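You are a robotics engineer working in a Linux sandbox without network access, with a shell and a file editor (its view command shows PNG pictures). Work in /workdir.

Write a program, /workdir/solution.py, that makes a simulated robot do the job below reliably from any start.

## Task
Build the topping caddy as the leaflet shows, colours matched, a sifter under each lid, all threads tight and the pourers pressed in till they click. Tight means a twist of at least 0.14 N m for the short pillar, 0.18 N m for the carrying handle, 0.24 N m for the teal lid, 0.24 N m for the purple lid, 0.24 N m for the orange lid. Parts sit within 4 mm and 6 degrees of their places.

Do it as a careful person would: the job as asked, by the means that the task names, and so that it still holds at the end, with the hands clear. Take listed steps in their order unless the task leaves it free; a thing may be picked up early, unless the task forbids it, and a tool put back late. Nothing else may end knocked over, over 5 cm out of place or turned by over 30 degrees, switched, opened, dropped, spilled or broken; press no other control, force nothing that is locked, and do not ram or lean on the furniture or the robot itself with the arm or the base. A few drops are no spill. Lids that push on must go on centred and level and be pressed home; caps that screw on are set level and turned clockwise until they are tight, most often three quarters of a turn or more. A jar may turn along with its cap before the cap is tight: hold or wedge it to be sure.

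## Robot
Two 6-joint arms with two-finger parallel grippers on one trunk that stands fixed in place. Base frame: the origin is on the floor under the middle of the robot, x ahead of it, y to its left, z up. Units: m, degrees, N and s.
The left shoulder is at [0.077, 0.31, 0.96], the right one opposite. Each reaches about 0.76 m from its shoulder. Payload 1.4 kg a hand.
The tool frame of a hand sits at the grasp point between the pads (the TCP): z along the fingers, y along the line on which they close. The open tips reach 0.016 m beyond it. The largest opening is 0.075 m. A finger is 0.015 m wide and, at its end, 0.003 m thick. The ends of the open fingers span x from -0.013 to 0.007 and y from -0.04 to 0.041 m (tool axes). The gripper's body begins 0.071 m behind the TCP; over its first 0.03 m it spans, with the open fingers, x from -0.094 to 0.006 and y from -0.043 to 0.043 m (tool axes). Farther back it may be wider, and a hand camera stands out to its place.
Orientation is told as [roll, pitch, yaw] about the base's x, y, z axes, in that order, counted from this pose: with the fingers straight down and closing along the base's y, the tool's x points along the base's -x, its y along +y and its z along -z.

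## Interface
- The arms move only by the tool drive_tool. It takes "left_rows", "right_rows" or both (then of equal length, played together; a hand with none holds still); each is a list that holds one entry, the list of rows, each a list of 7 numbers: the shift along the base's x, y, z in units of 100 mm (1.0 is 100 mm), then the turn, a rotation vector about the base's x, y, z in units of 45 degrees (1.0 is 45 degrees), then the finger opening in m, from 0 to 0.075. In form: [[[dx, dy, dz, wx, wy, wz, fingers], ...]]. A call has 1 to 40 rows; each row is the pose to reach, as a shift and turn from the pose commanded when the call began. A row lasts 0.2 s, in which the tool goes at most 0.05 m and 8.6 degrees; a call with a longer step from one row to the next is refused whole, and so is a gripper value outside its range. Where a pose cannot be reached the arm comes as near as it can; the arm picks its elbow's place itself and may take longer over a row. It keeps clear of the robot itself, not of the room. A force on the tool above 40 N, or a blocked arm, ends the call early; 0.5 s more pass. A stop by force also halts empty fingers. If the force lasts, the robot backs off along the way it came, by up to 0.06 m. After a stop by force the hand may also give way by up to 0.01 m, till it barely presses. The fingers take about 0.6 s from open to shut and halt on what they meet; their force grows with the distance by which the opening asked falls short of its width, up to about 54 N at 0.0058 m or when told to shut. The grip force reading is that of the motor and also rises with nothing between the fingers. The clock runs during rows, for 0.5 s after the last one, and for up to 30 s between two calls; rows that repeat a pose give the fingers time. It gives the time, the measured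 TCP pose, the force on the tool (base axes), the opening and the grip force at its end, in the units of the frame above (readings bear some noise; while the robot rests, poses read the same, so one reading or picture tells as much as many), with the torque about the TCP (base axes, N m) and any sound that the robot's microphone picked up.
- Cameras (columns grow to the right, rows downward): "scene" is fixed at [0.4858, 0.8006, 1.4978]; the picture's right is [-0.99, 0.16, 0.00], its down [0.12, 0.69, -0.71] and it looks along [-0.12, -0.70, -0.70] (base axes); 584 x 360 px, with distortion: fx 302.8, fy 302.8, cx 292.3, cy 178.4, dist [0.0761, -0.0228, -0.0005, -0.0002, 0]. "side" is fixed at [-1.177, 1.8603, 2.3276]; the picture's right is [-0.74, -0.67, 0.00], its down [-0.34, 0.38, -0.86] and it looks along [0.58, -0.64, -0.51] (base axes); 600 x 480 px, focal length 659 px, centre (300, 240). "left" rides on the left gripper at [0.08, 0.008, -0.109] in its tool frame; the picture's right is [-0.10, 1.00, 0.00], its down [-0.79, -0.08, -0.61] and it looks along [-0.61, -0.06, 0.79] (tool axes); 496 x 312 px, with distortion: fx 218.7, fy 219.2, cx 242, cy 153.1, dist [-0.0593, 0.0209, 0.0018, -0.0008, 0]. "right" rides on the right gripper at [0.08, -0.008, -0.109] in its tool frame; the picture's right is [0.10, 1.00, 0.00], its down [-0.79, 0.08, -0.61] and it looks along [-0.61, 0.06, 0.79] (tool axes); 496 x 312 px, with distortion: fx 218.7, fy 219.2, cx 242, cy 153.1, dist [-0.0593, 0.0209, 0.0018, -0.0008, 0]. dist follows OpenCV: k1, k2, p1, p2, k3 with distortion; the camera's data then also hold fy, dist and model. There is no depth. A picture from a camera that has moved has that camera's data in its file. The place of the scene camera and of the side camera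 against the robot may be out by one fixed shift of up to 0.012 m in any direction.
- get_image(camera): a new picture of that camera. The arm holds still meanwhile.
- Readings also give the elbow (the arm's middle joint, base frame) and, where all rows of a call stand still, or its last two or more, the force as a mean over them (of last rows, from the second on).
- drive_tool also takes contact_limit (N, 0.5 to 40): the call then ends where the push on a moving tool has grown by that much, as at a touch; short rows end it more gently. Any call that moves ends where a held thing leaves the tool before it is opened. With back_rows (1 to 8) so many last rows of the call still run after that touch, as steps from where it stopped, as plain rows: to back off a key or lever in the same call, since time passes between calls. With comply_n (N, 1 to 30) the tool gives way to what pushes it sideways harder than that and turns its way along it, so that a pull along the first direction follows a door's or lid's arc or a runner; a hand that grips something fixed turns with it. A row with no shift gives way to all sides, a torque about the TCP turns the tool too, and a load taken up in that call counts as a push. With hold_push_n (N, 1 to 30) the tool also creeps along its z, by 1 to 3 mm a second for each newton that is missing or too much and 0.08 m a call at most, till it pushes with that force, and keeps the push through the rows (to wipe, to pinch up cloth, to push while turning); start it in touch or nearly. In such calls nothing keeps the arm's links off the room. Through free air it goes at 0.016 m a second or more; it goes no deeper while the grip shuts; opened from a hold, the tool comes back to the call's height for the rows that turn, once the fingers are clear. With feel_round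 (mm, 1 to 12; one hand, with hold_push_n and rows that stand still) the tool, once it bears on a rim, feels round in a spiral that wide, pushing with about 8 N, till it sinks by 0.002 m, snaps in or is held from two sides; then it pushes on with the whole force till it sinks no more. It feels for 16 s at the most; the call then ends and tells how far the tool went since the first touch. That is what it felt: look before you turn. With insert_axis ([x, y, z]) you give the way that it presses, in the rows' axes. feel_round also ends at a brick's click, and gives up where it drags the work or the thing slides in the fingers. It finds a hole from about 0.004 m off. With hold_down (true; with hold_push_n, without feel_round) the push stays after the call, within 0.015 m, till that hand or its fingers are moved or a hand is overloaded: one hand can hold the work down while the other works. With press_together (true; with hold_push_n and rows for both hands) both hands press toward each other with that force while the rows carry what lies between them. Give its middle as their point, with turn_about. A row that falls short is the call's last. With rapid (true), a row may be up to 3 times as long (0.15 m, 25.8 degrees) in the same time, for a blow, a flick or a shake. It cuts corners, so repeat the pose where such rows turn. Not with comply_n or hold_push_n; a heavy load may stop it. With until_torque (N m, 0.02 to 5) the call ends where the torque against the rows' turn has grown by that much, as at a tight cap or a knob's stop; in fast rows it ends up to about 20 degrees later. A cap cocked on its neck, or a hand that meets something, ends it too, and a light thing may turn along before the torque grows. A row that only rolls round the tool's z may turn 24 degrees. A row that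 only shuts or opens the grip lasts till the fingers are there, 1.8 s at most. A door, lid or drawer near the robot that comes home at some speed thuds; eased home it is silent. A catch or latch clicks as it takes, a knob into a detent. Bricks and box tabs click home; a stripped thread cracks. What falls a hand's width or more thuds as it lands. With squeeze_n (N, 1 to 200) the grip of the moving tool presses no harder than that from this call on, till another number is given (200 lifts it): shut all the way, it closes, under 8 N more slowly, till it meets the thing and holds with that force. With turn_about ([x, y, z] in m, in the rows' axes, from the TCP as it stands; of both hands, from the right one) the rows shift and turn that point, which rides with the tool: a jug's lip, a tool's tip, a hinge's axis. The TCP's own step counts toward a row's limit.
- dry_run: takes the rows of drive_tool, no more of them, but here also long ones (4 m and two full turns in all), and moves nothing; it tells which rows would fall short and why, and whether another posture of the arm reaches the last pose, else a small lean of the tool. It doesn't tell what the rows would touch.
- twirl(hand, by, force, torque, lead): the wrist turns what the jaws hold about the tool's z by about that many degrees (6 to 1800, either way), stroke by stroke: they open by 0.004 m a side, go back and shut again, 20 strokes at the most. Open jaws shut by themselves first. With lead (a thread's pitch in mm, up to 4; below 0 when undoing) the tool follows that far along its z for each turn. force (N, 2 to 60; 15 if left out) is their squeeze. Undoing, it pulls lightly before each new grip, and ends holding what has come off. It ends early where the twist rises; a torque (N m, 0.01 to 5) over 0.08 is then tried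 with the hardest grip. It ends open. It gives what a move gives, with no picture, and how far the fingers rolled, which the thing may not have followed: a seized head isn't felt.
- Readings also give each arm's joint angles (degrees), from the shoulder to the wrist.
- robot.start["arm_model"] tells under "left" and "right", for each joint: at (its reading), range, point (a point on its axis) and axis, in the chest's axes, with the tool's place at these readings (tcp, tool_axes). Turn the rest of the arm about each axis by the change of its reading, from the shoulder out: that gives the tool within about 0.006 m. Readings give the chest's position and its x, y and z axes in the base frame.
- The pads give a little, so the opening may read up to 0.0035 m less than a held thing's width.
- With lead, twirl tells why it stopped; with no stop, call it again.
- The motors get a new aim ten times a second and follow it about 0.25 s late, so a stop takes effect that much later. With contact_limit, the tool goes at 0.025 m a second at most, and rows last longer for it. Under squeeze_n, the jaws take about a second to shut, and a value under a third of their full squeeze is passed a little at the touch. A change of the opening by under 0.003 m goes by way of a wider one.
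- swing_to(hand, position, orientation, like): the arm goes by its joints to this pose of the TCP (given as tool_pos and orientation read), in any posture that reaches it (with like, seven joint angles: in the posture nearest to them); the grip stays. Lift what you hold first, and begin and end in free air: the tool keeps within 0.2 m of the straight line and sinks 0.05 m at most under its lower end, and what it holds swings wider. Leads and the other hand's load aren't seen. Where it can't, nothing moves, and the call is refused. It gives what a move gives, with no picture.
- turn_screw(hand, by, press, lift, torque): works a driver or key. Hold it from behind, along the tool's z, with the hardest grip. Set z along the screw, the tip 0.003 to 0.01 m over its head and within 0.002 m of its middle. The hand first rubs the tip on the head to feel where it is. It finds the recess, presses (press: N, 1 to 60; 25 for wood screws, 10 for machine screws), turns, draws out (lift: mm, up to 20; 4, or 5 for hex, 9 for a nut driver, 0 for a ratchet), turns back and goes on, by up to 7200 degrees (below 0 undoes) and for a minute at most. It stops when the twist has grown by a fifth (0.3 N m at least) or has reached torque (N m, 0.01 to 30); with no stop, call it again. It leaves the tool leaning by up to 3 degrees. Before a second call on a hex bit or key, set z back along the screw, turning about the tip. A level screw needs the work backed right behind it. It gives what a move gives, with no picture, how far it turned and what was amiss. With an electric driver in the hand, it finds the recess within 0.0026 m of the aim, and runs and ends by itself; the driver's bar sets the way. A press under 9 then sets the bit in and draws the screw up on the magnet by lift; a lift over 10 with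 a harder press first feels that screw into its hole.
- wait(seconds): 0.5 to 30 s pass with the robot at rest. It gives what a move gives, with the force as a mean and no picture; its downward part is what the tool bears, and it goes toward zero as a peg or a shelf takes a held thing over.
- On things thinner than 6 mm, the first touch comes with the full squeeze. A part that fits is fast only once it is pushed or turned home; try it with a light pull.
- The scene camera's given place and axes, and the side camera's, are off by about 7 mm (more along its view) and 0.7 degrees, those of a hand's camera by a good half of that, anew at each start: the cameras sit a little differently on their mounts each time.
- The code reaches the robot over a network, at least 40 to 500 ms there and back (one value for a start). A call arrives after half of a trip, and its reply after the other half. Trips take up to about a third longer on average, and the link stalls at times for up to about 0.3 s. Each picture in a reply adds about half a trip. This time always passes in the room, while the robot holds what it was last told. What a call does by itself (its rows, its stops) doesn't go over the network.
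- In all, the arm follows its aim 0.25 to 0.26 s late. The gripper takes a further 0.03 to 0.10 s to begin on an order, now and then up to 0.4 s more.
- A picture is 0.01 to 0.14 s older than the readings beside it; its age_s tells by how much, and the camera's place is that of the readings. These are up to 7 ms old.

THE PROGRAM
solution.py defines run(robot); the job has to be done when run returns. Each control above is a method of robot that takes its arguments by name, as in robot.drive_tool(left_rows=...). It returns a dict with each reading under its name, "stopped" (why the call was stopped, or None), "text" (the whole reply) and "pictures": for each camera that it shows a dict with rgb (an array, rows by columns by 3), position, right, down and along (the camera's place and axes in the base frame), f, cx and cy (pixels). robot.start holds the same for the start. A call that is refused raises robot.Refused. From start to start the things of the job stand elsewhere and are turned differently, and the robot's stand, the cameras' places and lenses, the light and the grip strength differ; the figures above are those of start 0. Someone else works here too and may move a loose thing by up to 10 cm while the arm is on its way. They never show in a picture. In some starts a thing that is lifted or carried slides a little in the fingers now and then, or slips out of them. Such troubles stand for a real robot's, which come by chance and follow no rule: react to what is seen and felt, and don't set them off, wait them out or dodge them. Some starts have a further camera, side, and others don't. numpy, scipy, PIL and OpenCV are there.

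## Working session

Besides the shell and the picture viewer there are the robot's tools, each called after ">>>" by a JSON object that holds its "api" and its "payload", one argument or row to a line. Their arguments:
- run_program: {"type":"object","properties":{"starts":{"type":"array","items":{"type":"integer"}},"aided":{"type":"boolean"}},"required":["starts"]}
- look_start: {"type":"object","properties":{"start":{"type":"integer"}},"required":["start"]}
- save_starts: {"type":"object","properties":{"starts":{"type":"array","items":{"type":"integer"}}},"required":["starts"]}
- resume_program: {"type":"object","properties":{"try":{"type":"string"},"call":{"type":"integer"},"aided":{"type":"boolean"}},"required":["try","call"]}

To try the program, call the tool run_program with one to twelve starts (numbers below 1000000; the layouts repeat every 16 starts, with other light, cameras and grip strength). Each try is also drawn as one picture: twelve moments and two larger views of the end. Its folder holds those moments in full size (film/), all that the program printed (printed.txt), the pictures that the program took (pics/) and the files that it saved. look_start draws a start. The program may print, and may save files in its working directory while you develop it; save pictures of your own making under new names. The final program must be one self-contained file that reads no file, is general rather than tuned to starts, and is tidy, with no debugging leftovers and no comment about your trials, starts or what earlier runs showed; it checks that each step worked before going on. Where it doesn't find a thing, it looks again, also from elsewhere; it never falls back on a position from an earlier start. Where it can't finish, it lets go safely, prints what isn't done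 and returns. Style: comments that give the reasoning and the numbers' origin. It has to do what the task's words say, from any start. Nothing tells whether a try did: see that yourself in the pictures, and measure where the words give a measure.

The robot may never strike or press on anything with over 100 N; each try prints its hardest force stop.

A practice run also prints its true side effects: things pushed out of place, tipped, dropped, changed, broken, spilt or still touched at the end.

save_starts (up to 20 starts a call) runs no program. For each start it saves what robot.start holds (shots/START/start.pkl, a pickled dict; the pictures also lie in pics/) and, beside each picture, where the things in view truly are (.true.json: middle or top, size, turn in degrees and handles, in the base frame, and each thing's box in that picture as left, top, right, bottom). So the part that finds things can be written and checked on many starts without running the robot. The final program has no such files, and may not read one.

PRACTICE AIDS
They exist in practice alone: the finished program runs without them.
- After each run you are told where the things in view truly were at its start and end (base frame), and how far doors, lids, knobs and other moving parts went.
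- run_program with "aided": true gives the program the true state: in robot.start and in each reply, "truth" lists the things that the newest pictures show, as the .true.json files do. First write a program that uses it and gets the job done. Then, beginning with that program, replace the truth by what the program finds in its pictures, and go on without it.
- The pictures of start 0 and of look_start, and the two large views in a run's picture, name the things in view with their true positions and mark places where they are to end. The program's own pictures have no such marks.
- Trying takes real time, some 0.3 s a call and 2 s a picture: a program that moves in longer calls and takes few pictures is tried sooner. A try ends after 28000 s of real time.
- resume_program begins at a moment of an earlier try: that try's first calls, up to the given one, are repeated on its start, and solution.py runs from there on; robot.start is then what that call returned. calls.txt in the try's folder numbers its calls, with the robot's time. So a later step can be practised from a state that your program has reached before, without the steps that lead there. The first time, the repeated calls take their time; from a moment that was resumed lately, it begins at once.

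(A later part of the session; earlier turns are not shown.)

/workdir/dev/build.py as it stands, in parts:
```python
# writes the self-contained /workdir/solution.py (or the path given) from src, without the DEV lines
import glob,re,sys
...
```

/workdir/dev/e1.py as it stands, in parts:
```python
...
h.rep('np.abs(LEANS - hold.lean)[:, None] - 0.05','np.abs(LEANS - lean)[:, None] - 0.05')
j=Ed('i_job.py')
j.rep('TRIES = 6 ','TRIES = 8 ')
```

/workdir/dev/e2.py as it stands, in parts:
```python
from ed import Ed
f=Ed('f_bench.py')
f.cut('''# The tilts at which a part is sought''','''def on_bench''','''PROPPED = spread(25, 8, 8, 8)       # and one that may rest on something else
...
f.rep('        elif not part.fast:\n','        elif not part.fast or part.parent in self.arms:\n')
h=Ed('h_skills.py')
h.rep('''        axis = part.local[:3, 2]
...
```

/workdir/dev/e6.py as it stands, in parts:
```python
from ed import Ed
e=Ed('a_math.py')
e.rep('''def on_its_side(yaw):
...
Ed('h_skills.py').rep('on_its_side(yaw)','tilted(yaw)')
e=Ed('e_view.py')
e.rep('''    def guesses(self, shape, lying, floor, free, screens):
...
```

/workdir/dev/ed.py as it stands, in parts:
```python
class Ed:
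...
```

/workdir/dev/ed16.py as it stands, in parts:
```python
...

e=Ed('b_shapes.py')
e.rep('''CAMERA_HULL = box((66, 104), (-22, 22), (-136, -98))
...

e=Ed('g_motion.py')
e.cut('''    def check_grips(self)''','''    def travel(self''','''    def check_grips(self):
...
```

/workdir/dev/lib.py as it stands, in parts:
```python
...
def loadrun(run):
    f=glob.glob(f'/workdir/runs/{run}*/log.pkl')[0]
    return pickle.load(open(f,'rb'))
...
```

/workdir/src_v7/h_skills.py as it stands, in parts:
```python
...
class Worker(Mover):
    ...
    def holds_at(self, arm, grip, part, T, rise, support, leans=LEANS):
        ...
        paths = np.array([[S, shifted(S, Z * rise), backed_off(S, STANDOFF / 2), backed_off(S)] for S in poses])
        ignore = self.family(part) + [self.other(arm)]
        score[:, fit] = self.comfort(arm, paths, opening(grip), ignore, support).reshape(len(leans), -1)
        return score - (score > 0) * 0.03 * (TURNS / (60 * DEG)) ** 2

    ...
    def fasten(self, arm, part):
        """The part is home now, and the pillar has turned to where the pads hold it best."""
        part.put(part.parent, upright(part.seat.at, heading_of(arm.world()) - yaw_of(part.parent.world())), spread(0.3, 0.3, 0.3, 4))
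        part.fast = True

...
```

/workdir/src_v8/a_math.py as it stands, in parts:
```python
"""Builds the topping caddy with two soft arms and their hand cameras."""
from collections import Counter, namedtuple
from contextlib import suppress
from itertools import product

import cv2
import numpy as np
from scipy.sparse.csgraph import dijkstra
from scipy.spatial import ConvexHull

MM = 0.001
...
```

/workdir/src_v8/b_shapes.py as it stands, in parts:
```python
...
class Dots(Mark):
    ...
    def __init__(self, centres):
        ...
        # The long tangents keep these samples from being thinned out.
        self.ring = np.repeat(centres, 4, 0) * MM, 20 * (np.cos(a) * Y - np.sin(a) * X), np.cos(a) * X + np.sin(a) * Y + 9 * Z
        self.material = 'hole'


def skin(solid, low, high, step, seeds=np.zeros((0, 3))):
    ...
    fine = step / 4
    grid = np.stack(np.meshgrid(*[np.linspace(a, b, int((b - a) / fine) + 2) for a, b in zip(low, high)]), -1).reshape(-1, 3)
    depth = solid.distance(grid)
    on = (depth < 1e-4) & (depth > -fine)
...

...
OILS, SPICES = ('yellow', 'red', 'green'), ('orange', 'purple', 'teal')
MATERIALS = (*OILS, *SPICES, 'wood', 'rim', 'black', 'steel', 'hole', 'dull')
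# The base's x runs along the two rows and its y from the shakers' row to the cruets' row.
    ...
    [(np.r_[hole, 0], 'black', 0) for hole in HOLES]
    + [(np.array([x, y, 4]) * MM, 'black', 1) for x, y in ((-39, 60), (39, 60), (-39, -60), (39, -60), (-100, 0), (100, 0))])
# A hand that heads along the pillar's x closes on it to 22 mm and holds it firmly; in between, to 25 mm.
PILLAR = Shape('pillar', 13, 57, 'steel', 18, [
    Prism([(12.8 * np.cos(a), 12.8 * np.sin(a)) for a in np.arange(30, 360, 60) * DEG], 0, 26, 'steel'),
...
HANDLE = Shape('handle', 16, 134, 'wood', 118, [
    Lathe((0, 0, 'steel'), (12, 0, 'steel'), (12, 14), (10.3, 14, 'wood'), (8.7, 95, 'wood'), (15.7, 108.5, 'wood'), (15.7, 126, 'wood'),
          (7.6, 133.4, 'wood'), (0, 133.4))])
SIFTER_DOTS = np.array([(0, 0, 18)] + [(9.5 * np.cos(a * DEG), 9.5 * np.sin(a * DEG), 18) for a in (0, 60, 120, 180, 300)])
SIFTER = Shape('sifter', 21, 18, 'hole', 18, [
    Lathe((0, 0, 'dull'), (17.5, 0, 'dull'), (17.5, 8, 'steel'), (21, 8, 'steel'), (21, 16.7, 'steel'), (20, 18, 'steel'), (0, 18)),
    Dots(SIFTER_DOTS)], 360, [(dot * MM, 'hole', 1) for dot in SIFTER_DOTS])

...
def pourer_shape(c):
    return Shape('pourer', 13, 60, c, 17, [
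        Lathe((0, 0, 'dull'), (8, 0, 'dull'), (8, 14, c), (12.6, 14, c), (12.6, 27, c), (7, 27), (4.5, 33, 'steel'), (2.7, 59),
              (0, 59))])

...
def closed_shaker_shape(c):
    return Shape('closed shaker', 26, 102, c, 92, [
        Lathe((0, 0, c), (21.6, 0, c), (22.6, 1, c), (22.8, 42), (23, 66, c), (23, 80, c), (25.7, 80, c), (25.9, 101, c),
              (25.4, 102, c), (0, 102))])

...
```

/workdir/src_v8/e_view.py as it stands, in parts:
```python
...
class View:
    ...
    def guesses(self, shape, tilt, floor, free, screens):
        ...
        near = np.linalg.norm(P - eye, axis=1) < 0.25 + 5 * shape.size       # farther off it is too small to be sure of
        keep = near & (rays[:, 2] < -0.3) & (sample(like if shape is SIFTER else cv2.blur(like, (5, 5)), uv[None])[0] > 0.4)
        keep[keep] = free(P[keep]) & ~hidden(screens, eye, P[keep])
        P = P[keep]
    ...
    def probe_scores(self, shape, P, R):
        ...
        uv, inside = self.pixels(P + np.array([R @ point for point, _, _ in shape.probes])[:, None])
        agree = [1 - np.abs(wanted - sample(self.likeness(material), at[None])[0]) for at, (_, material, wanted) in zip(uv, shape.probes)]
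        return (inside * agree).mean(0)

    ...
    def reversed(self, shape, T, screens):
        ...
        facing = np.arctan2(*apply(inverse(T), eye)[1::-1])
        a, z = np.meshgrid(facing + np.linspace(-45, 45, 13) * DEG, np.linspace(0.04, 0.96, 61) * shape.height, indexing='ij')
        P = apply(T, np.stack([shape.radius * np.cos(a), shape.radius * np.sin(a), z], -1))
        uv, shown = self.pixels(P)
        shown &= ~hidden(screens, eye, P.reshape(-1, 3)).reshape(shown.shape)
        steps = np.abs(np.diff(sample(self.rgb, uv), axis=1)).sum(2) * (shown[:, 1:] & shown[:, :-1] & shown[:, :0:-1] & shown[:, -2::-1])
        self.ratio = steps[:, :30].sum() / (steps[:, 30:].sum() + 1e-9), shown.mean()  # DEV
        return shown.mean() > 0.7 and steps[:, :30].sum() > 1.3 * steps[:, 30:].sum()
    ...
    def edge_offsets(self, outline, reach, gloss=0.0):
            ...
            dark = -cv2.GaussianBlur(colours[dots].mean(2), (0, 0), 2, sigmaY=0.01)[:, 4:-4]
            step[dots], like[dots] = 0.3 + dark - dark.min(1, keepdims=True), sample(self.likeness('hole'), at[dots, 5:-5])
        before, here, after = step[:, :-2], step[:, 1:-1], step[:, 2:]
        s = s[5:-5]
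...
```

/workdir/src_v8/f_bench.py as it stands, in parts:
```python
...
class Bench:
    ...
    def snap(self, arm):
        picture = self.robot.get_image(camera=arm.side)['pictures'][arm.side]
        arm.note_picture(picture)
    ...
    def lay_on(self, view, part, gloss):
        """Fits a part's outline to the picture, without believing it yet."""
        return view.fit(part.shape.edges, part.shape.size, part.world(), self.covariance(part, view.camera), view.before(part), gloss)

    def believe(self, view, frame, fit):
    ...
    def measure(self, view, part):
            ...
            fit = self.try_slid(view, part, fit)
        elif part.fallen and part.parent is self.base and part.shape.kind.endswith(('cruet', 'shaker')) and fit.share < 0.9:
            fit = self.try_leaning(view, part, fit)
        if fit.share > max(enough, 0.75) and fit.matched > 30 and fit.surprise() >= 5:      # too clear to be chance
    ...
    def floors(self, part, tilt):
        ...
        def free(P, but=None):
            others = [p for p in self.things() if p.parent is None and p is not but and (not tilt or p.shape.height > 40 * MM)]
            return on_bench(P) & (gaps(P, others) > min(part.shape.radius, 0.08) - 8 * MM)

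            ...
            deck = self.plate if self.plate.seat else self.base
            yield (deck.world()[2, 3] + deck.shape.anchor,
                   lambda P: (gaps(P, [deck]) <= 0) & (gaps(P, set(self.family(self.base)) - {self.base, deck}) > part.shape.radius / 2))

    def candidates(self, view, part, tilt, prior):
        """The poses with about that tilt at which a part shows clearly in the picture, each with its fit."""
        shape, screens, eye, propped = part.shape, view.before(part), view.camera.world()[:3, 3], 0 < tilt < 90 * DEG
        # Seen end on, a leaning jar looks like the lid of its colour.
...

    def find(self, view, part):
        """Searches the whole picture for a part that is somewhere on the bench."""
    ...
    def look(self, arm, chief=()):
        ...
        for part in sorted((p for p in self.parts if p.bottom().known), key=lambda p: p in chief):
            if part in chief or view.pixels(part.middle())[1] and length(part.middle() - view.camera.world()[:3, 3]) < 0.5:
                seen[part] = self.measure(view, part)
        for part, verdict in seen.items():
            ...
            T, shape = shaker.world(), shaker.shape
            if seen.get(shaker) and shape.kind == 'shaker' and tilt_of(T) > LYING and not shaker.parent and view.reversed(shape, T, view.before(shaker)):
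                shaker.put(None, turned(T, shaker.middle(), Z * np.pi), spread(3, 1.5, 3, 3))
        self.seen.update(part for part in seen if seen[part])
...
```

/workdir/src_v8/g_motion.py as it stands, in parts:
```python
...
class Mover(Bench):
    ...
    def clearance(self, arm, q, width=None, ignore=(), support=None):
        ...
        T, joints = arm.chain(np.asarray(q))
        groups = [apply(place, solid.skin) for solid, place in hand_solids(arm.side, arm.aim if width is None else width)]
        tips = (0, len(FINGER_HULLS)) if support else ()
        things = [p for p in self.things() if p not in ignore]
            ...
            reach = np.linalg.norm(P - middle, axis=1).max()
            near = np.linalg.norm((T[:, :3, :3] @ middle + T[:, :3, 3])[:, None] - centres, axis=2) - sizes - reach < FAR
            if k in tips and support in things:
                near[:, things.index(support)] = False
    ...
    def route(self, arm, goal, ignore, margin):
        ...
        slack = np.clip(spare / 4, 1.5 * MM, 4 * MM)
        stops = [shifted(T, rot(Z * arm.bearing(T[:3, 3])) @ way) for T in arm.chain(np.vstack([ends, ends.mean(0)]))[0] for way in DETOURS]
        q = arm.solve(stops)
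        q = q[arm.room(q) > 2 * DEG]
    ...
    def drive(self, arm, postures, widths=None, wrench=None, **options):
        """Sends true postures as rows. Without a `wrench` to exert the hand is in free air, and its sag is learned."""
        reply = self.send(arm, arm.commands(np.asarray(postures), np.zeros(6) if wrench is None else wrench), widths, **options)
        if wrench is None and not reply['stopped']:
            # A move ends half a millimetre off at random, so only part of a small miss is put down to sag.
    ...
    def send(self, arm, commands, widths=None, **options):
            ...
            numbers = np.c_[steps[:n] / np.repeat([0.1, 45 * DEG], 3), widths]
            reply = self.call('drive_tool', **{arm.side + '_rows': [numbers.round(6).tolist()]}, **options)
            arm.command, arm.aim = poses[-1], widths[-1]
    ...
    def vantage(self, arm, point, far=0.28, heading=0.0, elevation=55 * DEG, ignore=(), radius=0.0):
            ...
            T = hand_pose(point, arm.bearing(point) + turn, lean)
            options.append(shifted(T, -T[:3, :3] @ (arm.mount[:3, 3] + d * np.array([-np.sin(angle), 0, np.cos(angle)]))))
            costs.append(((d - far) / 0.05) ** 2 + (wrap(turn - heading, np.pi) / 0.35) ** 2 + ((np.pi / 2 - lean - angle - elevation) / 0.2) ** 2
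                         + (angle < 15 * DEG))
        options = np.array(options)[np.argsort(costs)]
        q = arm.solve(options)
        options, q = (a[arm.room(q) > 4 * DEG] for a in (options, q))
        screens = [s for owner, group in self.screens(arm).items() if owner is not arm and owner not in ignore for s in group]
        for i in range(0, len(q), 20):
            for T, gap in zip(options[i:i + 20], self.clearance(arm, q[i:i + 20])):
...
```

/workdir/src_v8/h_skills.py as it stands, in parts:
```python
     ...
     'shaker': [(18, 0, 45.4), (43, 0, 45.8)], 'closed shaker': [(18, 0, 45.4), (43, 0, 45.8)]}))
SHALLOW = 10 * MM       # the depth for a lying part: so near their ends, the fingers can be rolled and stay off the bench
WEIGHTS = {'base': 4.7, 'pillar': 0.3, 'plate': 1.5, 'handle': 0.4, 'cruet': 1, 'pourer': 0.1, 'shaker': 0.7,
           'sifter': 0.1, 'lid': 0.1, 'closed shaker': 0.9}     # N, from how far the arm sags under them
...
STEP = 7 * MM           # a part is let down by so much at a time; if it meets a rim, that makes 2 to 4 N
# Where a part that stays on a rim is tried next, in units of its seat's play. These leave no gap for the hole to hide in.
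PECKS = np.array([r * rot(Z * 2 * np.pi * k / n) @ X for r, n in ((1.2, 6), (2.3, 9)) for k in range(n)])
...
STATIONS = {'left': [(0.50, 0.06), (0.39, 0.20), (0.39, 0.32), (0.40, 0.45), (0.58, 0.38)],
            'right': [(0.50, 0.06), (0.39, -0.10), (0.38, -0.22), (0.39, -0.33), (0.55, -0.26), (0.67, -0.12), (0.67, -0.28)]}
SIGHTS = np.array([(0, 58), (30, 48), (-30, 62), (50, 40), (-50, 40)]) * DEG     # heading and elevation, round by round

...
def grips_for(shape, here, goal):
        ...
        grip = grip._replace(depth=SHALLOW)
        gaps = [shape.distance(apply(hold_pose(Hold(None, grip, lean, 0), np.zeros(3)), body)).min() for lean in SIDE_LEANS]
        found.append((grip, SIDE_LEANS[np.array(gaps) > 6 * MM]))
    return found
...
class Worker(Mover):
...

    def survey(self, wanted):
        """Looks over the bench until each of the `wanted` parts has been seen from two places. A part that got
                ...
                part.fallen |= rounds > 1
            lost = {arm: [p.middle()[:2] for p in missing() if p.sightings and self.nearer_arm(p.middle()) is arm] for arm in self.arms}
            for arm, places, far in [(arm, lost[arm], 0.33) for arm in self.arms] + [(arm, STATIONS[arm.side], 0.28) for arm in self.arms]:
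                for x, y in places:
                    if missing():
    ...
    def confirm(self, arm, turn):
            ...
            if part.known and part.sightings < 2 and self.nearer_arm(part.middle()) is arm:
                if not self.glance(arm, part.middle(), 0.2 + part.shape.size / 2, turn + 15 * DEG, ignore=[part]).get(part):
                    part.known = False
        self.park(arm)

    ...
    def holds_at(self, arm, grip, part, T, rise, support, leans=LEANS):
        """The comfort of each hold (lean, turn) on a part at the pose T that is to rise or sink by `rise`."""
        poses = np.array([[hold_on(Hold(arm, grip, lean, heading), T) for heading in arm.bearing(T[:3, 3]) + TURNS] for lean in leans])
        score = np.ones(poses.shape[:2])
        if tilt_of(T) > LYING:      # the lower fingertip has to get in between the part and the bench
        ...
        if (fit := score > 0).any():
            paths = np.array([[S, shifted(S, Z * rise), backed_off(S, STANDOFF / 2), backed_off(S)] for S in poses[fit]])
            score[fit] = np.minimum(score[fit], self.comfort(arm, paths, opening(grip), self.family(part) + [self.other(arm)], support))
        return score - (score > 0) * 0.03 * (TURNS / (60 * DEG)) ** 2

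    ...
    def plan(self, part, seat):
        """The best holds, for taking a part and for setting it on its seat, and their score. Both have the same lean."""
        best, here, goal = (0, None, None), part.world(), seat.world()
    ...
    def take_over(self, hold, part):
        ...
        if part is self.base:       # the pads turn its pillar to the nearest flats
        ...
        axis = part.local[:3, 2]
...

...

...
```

```bash
cd /workdir/dev; cat > e3.py <<'E'
from ed import Ed
b=Ed('b_shapes.py')
b.rep('''        self.ring = np.repeat(centres, 4, 0) * MM, 20 * (np.cos(a) * Y - np.sin(a) * X), np.cos(a) * X + np.sin(a) * Y + 9 * Z
''','''        self.ring = (np.repeat(centres, 4, 0) * MM, 20 * (np.cos(a) * Y - np.sin(a) * X),
                     np.cos(a) * X + np.sin(a) * Y + 9 * Z)
''')
b.rep('''    grid = np.stack(np.meshgrid(*[np.linspace(a, b, int((b - a) / fine) + 2) for a, b in zip(low, high)]), -1).reshape(-1, 3)
''','''    ticks = [np.linspace(a, b, int((b - a) / fine) + 2) for a, b in zip(low, high)]
    grid = np.stack(np.meshgrid(*ticks), -1).reshape(-1, 3)
''')
b.rep('''    + [(np.array([x, y, 4]) * MM, 'black', 1) for x, y in ((-39, 60), (39, 60), (-39, -60), (39, -60), (-100, 0), (100, 0))])
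''','''    + [(np.array([x, y, 4]) * MM, 'black', 1)
       for x, y in ((-39, 60), (39, 60), (-39, -60), (39, -60), (-100, 0), (100, 0))])
''')
b.rep(''' (15.7, 108.5, 'wood'), (15.7, 126, 'wood'),
          (7.6, 133.4''',''' (15.7, 108.5, 'wood'),
          (15.7, 126, 'wood'), (7.6, 133.4''')
b.rep('''SIFTER_DOTS = np.array([(0, 0, 18)] + [(9.5''','''SIFTER_DOTS = np.array([(0, 0, 18)]
                       + [(9.5''')
b.rep(''' (21, 16.7, 'steel'), (20, 18, 'steel'), (0, 18)),''',''' (21, 16.7, 'steel'),
          (20, 18, 'steel'), (0, 18)),''')
b.rep(''' (7, 27), (4.5, 33, 'steel'), (2.7, 59),
              (0, 59))])''',''' (7, 27),
              (4.5, 33, 'steel'), (2.7, 59), (0, 59))])''')
b.rep(''' (25.7, 80, c), (25.9, 101, c),
              (25.4, 102, c)''',''' (25.7, 80, c),
              (25.9, 101, c), (25.4, 102, c)''')
e=Ed('e_view.py')
e.rep('''        keep = near & (rays[:, 2] < -0.3) & (sample(like if shape is SIFTER else cv2.blur(like, (5, 5)), uv[None])[0] > 0.4)
''','''        like = sample(like if shape is SIFTER else cv2.blur(like, (5, 5)), uv[None])[0]
        keep = near & (rays[:, 2] < -0.3) & (like > 0.4)
''')
e.rep('''at[None])[0]) for at, (_, material, wanted)''','''at[None])[0])
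                 for at, (_, material, wanted)''')
e.rep('''np.linspace(-45, 45, 13) * DEG, np.linspace(0.04''','''np.linspace(-45, 45, 13) * DEG,
                           np.linspace(0.04''')
e.rep('''        steps = np.abs(np.diff(sample(self.rgb, uv), axis=1)).sum(2) * (shown[:, 1:] & shown[:, :-1] & shown[:, :0:-1] & shown[:, -2::-1])
''','''        pairs = shown[:, 1:] & shown[:, :-1]
        steps = np.abs(np.diff(sample(self.rgb, uv), axis=1)).sum(2) * (pairs & pairs[:, ::-1])
''')
e.rep('''            step[dots], like[dots] = 0.3 + dark - dark.min(1, keepdims=True), sample(self.likeness('hole'), at[dots, 5:-5])
''','''            step[dots] = 0.3 + dark - dark.min(1, keepdims=True)
            like[dots] = sample(self.likeness('hole'), at[dots, 5:-5])
''')
f=Ed('f_bench.py')
f.rep('''        return view.fit(part.shape.edges, part.shape.size, part.world(), self.covariance(part, view.camera), view.before(part), gloss)
''','''        cov = self.covariance(part, view.camera)
        return view.fit(part.shape.edges, part.shape.size, part.world(), cov, view.before(part), gloss)
''')
f.rep('''        elif part.fallen and part.parent is self.base and part.shape.kind.endswith(('cruet', 'shaker')) and fit.share < 0.9:
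''','''        elif part.fallen and part.parent is self.base and part.shape.kind in JARS and fit.share < 0.9:
''')
b.rep('''MATERIALS = (''','''JARS = 'cruet', 'shaker', 'closed shaker'
MATERIALS = (''')
f.rep('''if p.parent is None and p is not but and (not tilt''','''if p.parent is None and p is not but
                      and (not tilt''')
f.rep('''            yield (deck.world()[2, 3] + deck.shape.anchor,
                   lambda P: (gaps(P, [deck]) <= 0) & (gaps(P, set(self.family(self.base)) - {self.base, deck}) > part.shape.radius / 2))
''','''            built = set(self.family(self.base)) - {self.base, deck}
            yield (deck.world()[2, 3] + deck.shape.anchor,
                   lambda P: (gaps(P, [deck]) <= 0) & (gaps(P, built) > part.shape.radius / 2))
''')
f.cut('''        shape, screens, eye, propped =''','''    def find(self''','''        shape, screens, eye = part.shape, view.before(part), view.camera.world()[:3, 3]
        propped = 0 < tilt < 90 * DEG
        # Seen end on, a leaning jar looks like the lid of its colour.
        twins = [view.screens[p][0] for p in self.things()
                 if propped and p.shape.material == shape.material and p.parent is None]
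        guesses = [guess for floor, free in self.floors(part, tilt) for guess in
                   view.guesses(shape, tilt, floor, lambda P: free(P) & ~hidden(twins, eye, 2 * P - eye), screens)]
        for guess in guesses:
            # The guess is a place in the picture, so it is the camera's height and tilt that are in doubt.
            self.trial.put(None, guess, prior)
            cov = self.covariance(self.trial, view.camera)
            ray = unit(apply(guess, Z * shape.anchor) - eye)
            H = np.c_[np.eye(3) - np.outer(ray, ray), np.zeros((3, 3))]
            cov -= cov @ H.T @ np.linalg.solve(H @ cov @ H.T + (0.002 + shape.radius / 25) ** 2 * np.eye(3), H @ cov)
            for turn in (-20 * DEG, 0, 20 * DEG) if shape is PILLAR and not tilt else (0,):
                T = turned(guess, guess[:3, 3], Z * turn)
                fit = view.fit(shape.edges, shape.size, T, cov, screens)
                whole = 0 if shape is SIFTER else len(view.outline(shape.edges, T, [])[0])
                self.note('guess', view, part, fit, T)  # DEV
                if fit.share > shape.sure + 0.1 * propped and fit.matched > max(20, 0.4 * whole):
                    yield fit, T, prior

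''')
f.rep('''            if part in chief or view.pixels(part.middle())[1] and length(part.middle() - view.camera.world()[:3, 3]) < 0.5:
''','''            near = length(part.middle() - view.camera.world()[:3, 3]) < 0.5
            if part in chief or near and view.pixels(part.middle())[1]:
''')
f.rep('''            if seen.get(shaker) and shape.kind == 'shaker' and tilt_of(T) > LYING and not shaker.parent and view.reversed(shape, T, view.before(shaker)):
''','''            lies_open = shape.kind == 'shaker' and tilt_of(T) > LYING and not shaker.parent
            if seen.get(shaker) and lies_open and view.reversed(shape, T, view.before(shaker)):
''')
g=Ed('g_motion.py')
g.rep('''        groups = [apply(place, solid.skin) for solid, place in hand_solids(arm.side, arm.aim if width is None else width)]
''','''        hand = hand_solids(arm.side, arm.aim if width is None else width)
        groups = [apply(place, solid.skin) for solid, place in hand]
''')
g.rep('''            near = np.linalg.norm((T[:, :3, :3] @ middle + T[:, :3, 3])[:, None] - centres, axis=2) - sizes - reach < FAR
''','''            middles = T[:, :3, :3] @ middle + T[:, :3, 3]
            near = np.linalg.norm(middles[:, None] - centres, axis=2) - sizes - reach < FAR
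''')
g.rep('''@ way) for T in arm.chain(np.vstack''','''@ way)
                 for T in arm.chain(np.vstack''')
g.rep('''        reply = self.send(arm, arm.commands(np.asarray(postures), np.zeros(6) if wrench is None else wrench), widths, **options)
''','''        commands = arm.commands(np.asarray(postures), np.zeros(6) if wrench is None else wrench)
        reply = self.send(arm, commands, widths, **options)
''')
g.cut('''            options.append(shifted(T, -T[:3, :3] @ (arm.mount''','''        options = np.array(options)[''','''            sight = d * np.array([-np.sin(angle), 0, np.cos(angle)])
            options.append(shifted(T, -T[:3, :3] @ (arm.mount[:3, 3] + sight)))
            costs.append(((d - far) / 0.05) ** 2 + (wrap(turn - heading, np.pi) / 0.35) ** 2
                         + ((np.pi / 2 - lean - angle - elevation) / 0.2) ** 2 + (angle < 15 * DEG))
''')
g.rep('''self.screens(arm).items() if owner is not arm and''','''self.screens(arm).items()
                   if owner is not arm and''')
h=Ed('h_skills.py')
h.rep('''SHALLOW = 10 * MM       # the depth for a lying part: so near their ends, the fingers can be rolled and stay off the bench
''','''SHALLOW = 10 * MM       # the depth for a lying part: so near their ends, rolled fingers stay off the bench
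''')
h.rep('''in units of its seat's play. These leave no gap for the hole to hide in.''','''in units of its seat's play. They leave no gap for the hole.''')
h.rep('''(0.55, -0.26), (0.67, -0.12), (0.67, -0.28)]}''','''(0.55, -0.26),
                      (0.67, -0.12), (0.67, -0.28)]}''')
h.rep('''        gaps = [shape.distance(apply(hold_pose(Hold(None, grip, lean, 0), np.zeros(3)), body)).min() for lean in SIDE_LEANS]
''','''        hands = [hold_pose(Hold(None, grip, lean, 0), np.zeros(3)) for lean in SIDE_LEANS]
        gaps = [shape.distance(apply(T, body)).min() for T in hands]
''')
h.cut('''            lost = {arm: [p.middle()''','''                for x, y in places:''','''            lost = [p.middle() for p in missing() if p.sightings]
            tours = [(arm, [point[:2] for point in lost if self.nearer_arm(point) is arm], 0.33) for arm in self.arms]
            for arm, places, far in tours + [(arm, STATIONS[arm.side], 0.28) for arm in self.arms]:
''')
h.rep('''                if not self.glance(arm, part.middle(), 0.2 + part.shape.size / 2, turn + 15 * DEG, ignore=[part]).get(part):
                    part.known = False
''','''                if not self.inspect(part, turn + 15 * DEG, [part]).get(part):
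                    part.known = False
''')
h.rep('''    def survey(self, wanted):''','''    def inspect(self, part, turn, ignore):
        """Looks at a part from so near that it fills a good share of the picture."""
        point = part.middle()
        return self.glance(self.nearer_arm(point), point, 0.2 + part.shape.size / 2, turn, ignore=ignore)

    def survey(self, wanted):''')
h.rep('''        poses = np.array([[hold_on(Hold(arm, grip, lean, heading), T) for heading in arm.bearing(T[:3, 3]) + TURNS] for lean in leans])
''','''        headings, ignore = arm.bearing(T[:3, 3]) + TURNS, self.family(part) + [self.other(arm)]
        poses = np.array([[hold_on(Hold(arm, grip, lean, heading), T) for heading in headings] for lean in leans])
''')
h.rep('''backed_off(S)] for S in poses[fit]])
''','''backed_off(S)]
                              for S in poses[fit]])
''')
h.rep('''self.comfort(arm, paths, opening(grip), self.family(part) + [self.other(arm)], support))''','''self.comfort(arm, paths, opening(grip), ignore, support))''')
h.rep('''"""The best holds, for taking a part and for setting it on its seat, and their score. Both have the same lean."""''','''"""A score, and the best holds for taking a part and for setting it on its seat. Both have the same lean."""''')
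h.rep('''"""The tool pose that puts the held part so high above a seat, turned about its axis to suit the hold's heading."""''','''"""The tool pose that puts the held part so high above a seat, spun to suit the hold's heading."""''')
h.rep('''"""Lets the part down in short steps, so that it never bears hard on anything. Gives the height at which it stays."""''','''"""Lets the part down in short steps, so that it never bears hard. Gives the height at which it stays."""''')
h.rep('''"""Pushes lightly that way while the hand spirals 3 mm out from T and back, so that a part on a rim finds its hole."""''','''"""Pushes lightly that way while the hand spirals 3 mm out from T and back, to get a part past a rim."""''')
h.rep('''                    self.belief.observe(part.relative_jacobian(seat.parent)[:2], (seat.world(height) - part.world())[:2, 3],
                                        [seat.play / 2] * 2)
''','''                    self.belief.observe(part.relative_jacobian(seat.parent)[:2],
                                        (seat.world(height) - part.world())[:2, 3], [seat.play / 2] * 2)
''')
h.rep('''"""Carries the held part to its seat and lets it down there. If it stays on a rim, it is lifted and aimed anew."""''','''"""Carries the held part to its seat and lets it down. If it stays on a rim, it is lifted and aimed anew."""''')
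h.rep('''upright(seat.at + Z * seat.rest / 2, yaw), spread(across''','''upright(seat.at + Z * seat.rest / 2, yaw),
                 spread(across''')
h.rep('''"""Turns the hand about the upright through the point `axis`, at `speed` (rad/s), after `lead_in` rows at rest."""''','''"""Turns the hand about the upright through the point `axis` at `speed` (rad/s), after `lead_in` still rows."""''')
h.rep('''        i, k = np.unravel_index(np.argmax(runs - 0.5 * np.abs(LEANS - lean)[:, None] - 0.05 * np.abs(TURNS - runs / 2)), runs.shape)
''','''        worth = runs - 0.5 * np.abs(LEANS - lean)[:, None] - 0.05 * np.abs(TURNS - runs / 2)
        i, k = np.unravel_index(worth.argmax(), worth.shape)
''')
h.rep('''"""Takes a new hold on a seated part. Where the straight way there is tight or tilts the fingers, it goes round."""''','''"""Takes a new hold on a seated part. Where the straight way is tight or tilts the fingers, it goes round."""''')
h.rep('''        comfort = self.comfort(arm, way[:, None], opening(hold.grip), self.family(part) + [self.other(arm)], part.parent)
''','''        ignore = self.family(part) + [self.other(arm)]
        comfort = self.comfort(arm, way[:, None], opening(hold.grip), ignore, part.parent)
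''')
h.rep('''        self.belief.replace(part.slot, np.eye(len(self.belief.cov))[part.slot] * np.c_[[1, 1, 0, 0, 0, 1]], spread(0, 0.3, 0.2, 0))
''','''        kept = np.eye(len(self.belief.cov))[part.slot] * np.c_[[1, 1, 0, 0, 0, 1]]      # the bench sets height and tilt
        self.belief.replace(part.slot, kept, spread(0, 0.3, 0.2, 0))
''')
h.rep('''        gaps = np.min([p.gaps(places + k * half) for p in self.things() if p.bottom() is not part for k in (-1, 0, 1)], 0)
''','''        others = [p for p in self.things() if p.bottom() is not part]
        gaps = np.min([p.gaps(places + k * half) for p in others for k in (-1, 0, 1)], 0)
''')
h.rep('''"""Moves a part to a free spot, if from there it can be taken to its seat clearly better than with that score."""''','''"""Moves a part to a free spot, if the way from there to its seat scores clearly better."""''')
h.rep('''# A part that has slid may topple, so it is not taken back among the others, nor to a narrow hole in the rack.''','''# A part that has slid may topple, so it is not taken back among the others, nor to the rack.''')
j=Ed('i_job.py')
j.cut('''        places = np.array([now, *(WORK''','''        gaps = []''','''        grid = np.array(list(product(range(-3, 9), range(-4, 11), range(-5, 10)))) * [10 * MM, 10 * MM, 4 * DEG]
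        places = np.array([now, *(WORK_PLACE + grid)])
''')
j.rep('''        cost = (((places - WORK_PLACE) / [25 * MM, 35 * MM, 12 * DEG]) ** 2).sum(1) + (np.maximum(22 * MM - np.array(gaps), 0) / (9 * MM)) ** 2
''','''        cost = (((places - WORK_PLACE) / [25 * MM, 35 * MM, 12 * DEG]) ** 2).sum(1)
        cost += (np.maximum(22 * MM - np.array(gaps), 0) / (9 * MM)) ** 2
''')
j.rep('''                self.wind(arm, lid.world()[:3, 3], wrap(end - begun), 35 * DEG, np.r_[LID_PUSH @ [ahead, -Z], 0, 0, 0], 2)
''','''                push = np.r_[LID_PUSH @ [ahead, -Z], 0, 0, 0]
                self.wind(arm, lid.world()[:3, 3], wrap(end - begun), 35 * DEG, push, 2)
''')
j.cut('''        options = [Meeting(np.r_[place''','''        best = np.argmax(np.where(score > 0''','''        options = [Meeting(np.r_[place, TABLE + z], -helper.sign * heading * DEG, facing)
                   for place, z, heading, facing in product(places, np.arange(0.16, 0.26, 0.015), FOOT_HEADINGS, FACINGS)]
        feet, ignore = np.array([m.foot for m in options]), self.family(shaker) + self.arms
        low = [hold_pose(Hold(helper, FOOT_GRIP, np.pi / 2, m.heading), m.foot) for m in options]
        low = [[T, shifted(T, -STANDOFF * T[:3, 2])] for T in low]
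        high = [[hold_pose(hold._replace(heading=m.heading + m.facing - a), m.foot) for a in (0, LAST_STROKE)]
                for m in options]
        score = np.minimum(self.comfort(helper, np.array(low), opening(FOOT_GRIP), ignore, None),
                           self.comfort(arm, np.array(high), opening(hold.grip), ignore, None))
        for p in self.things():
            if p not in ignore:
                gaps = p.shape.distance(apply(inverse(p.world()), feet)) - shaker.shape.radius
                score = np.minimum(score, gaps / MARGIN)
        costs = [m.foot[2] - TABLE + 0.45 * (length((m.foot - pocket)[:2]) > 0)
                 + 0.2 * abs(m.facing - np.pi - LAST_STROKE / 2) for m in options]
''')
j.rep('''        options = [Meeting(np.r_[place, TABLE + z], -helper.sign * heading * DEG, facing)
                   for place, z, heading, facing in product(places, np.arange(0.16, 0.26, 0.015), FOOT_HEADINGS, FACINGS)]
''','''        heights, headings = TABLE + np.arange(0.16, 0.26, 0.015), -helper.sign * np.arange(120, 59, -15) * DEG
        options = [Meeting(np.r_[place, z], heading, facing)
                   for place, z, heading, facing in product(places, heights, headings, FACINGS)]
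''')
j.rep('''        top = Hold(arm, whole.grip._replace(height=whole.grip.height - lid.seat.at[2]), whole.lean, meeting.heading + meeting.facing)
''','''        grip = whole.grip._replace(height=whole.grip.height - lid.seat.at[2])
        top = Hold(arm, grip, whole.lean, meeting.heading + meeting.facing)
''')
j.rep('''self.glance(self.nearer_arm(part.middle()), part.middle(), 0.2 + part.shape.size / 2, turn * DEG, ignore=self.family(part))''','''self.inspect(part, turn * DEG, self.family(part))''')
j.rep('''"""Brings a part to its seat and fastens it, or does what is left of that. Gives the hold that is still on it."""''','''"""Brings a part to its seat and fastens it, or does what is left of that. Gives the last hold on it."""''')
E
PYTHONPATH=. python3 e3.py; python3 build.py; awk 'length($0)>120{print FNR": "$0}' ../solution.py
cat > same.py <<'E'
# replays a logged run through two builds and compares the rows that they send
import sys,pickle,glob,numpy as np,io,contextlib
def go(path,run):
    st,log=pickle.load(open(glob.glob(f'/workdir/runs/{run}*/log.pkl')[0],'rb')); out=[]
    class R:
        start=st
        class Refused(Exception): pass
        def nxt(s,name,k):
            if len(out)>=len(log): raise StopIteration
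            e=log[len(out)]
            if e[0]!=name: raise StopIteration
            out.append((k,e[1])); return e[2]
        def drive_tool(s,**k): return s.nxt('drive_tool',k)
        def get_image(s,**k): return s.nxt('get_image',k)
    g={}; exec(compile(open(path).read().replace('spread(0.3, 0.3, 0.3, 8)','spread(0.3, 0.3, 0.3, 4)').replace('part.slot, spread(0, 0, 0, 6)','part.slot, spread(0, 0, 0, 0)'),path,'exec'),g)
    try: g['run'](R())
    except StopIteration: pass
    bad=[i for i,(a,b) in enumerate(out) if a.keys()!=b.keys() or any(np.shape(a[k])!=np.shape(b[k]) or (a[k]!=b[k] if isinstance(a[k],str) else np.abs(np.array(a[k])-b[k]).max()>2e-4) for k in a)]
    print(run,len(out),'of',len(log),'first difference',bad[:3])
for run in sys.argv[1:]: go('/workdir/solution.py',run)
E
(python3 same.py 045_start107 > /tmp/s1 2>&1 &  python3 same.py 045_start108 045_start105 > /tmp/s2 2>&1; wait); cat /tmp/s1 /tmp/s2
```

```text
2588 lines
the base slipped out of the fingers; trying again
the yellow cruet slipped out of the fingers; trying again
the orange shaker slipped out of the fingers; trying again
045_start107 738 of 892 first difference [125, 127, 129]
the orange lid is not where it was; trying again
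the caddy is built
045_start108 850 of 850 first difference []
the purple shaker has slid in the fingers; trying again
the caddy is built
045_start105 812 of 812 first difference []
```

```bash
cd /workdir/dev; cat > e4.py <<'E'
from ed import Ed
Ed('a_math.py').rep('''"""Builds the topping caddy with two soft arms and their hand cameras."""
''','''"""Builds the topping caddy with two soft arms and their hand cameras.

The arms' readings are off by more than the parts' play, so everything is done by sight: outline models of the
parts are fitted to the hand cameras' pictures, and one filter keeps both the parts' poses and the arms' errors.
Each step of the leaflet is planned from that belief, done gently, and checked by sight, feel or ear. After a
slip or a jam, or when a part has been moved, the bench is looked over again and the step is taken up anew.

Lengths are in metres and angles in radians unless they are said to be otherwise. Poses are 4 x 4 matrices.
"""
''')
E
PYTHONPATH=. python3 e4.py; python3 build.py; cd ..; cp src/*.py src_v8/; grep -nE "DEV|self\.note\(|checkpoint|open\(|pickle|truth|start [0-9]|trial|run [0-9]" solution.py | head -20; python3 - <<'E'
import ast,collections,re
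src=open('/workdir/solution.py').read(); t=ast.parse(src)
names=collections.Counter(re.findall(r'[A-Za-z_]\w*',src))
for n in ast.walk(t):
    if isinstance(n,(ast.FunctionDef,ast.ClassDef)) and names[n.name]<2: print('unused',n.name)
    if isinstance(n,ast.Name) and isinstance(n.ctx,ast.Store) and names[n.id]<2: print('unused var',n.id)
    if isinstance(n,ast.Attribute) and isinstance(n.ctx,ast.Store) and names[n.attr]<2: print('unused attr',n.attr)
E
```

```text
2596 lines
760:        self.note(pose(reply[self.side + '_tool_pos'], rot(Z * yaw) @ rot(Y * pitch) @ rot(X * roll) @ FINGERS_DOWN))
782:        self.note(pose(picture['position'] - self.camera_shift, axes) @ inverse(self.mount))
989:        """The likeliest nudge within `cov`, by random trials that close in on the best so far."""
996:            trials = best + width * random.normal(size=(count, 6)) * (np.arange(count) > 0)[:, None]
997:            at = uv[:, None] + np.einsum('nij,mj->nmi', motion @ root, trials)
999:            best = trials[np.argmax(score - 0.002 * (trials ** 2).sum(1))]
1122:        self.trial = Frame(self.belief, None, pose(), np.zeros(6))
1278:            self.trial.put(None, guess, prior)
1279:            cov = self.covariance(self.trial, view.camera)
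2308:    def reopen(self, part):
2468:        self.reopen(lid)
2483:            self.reopen(part)
2488:            self.reopen(part)
```

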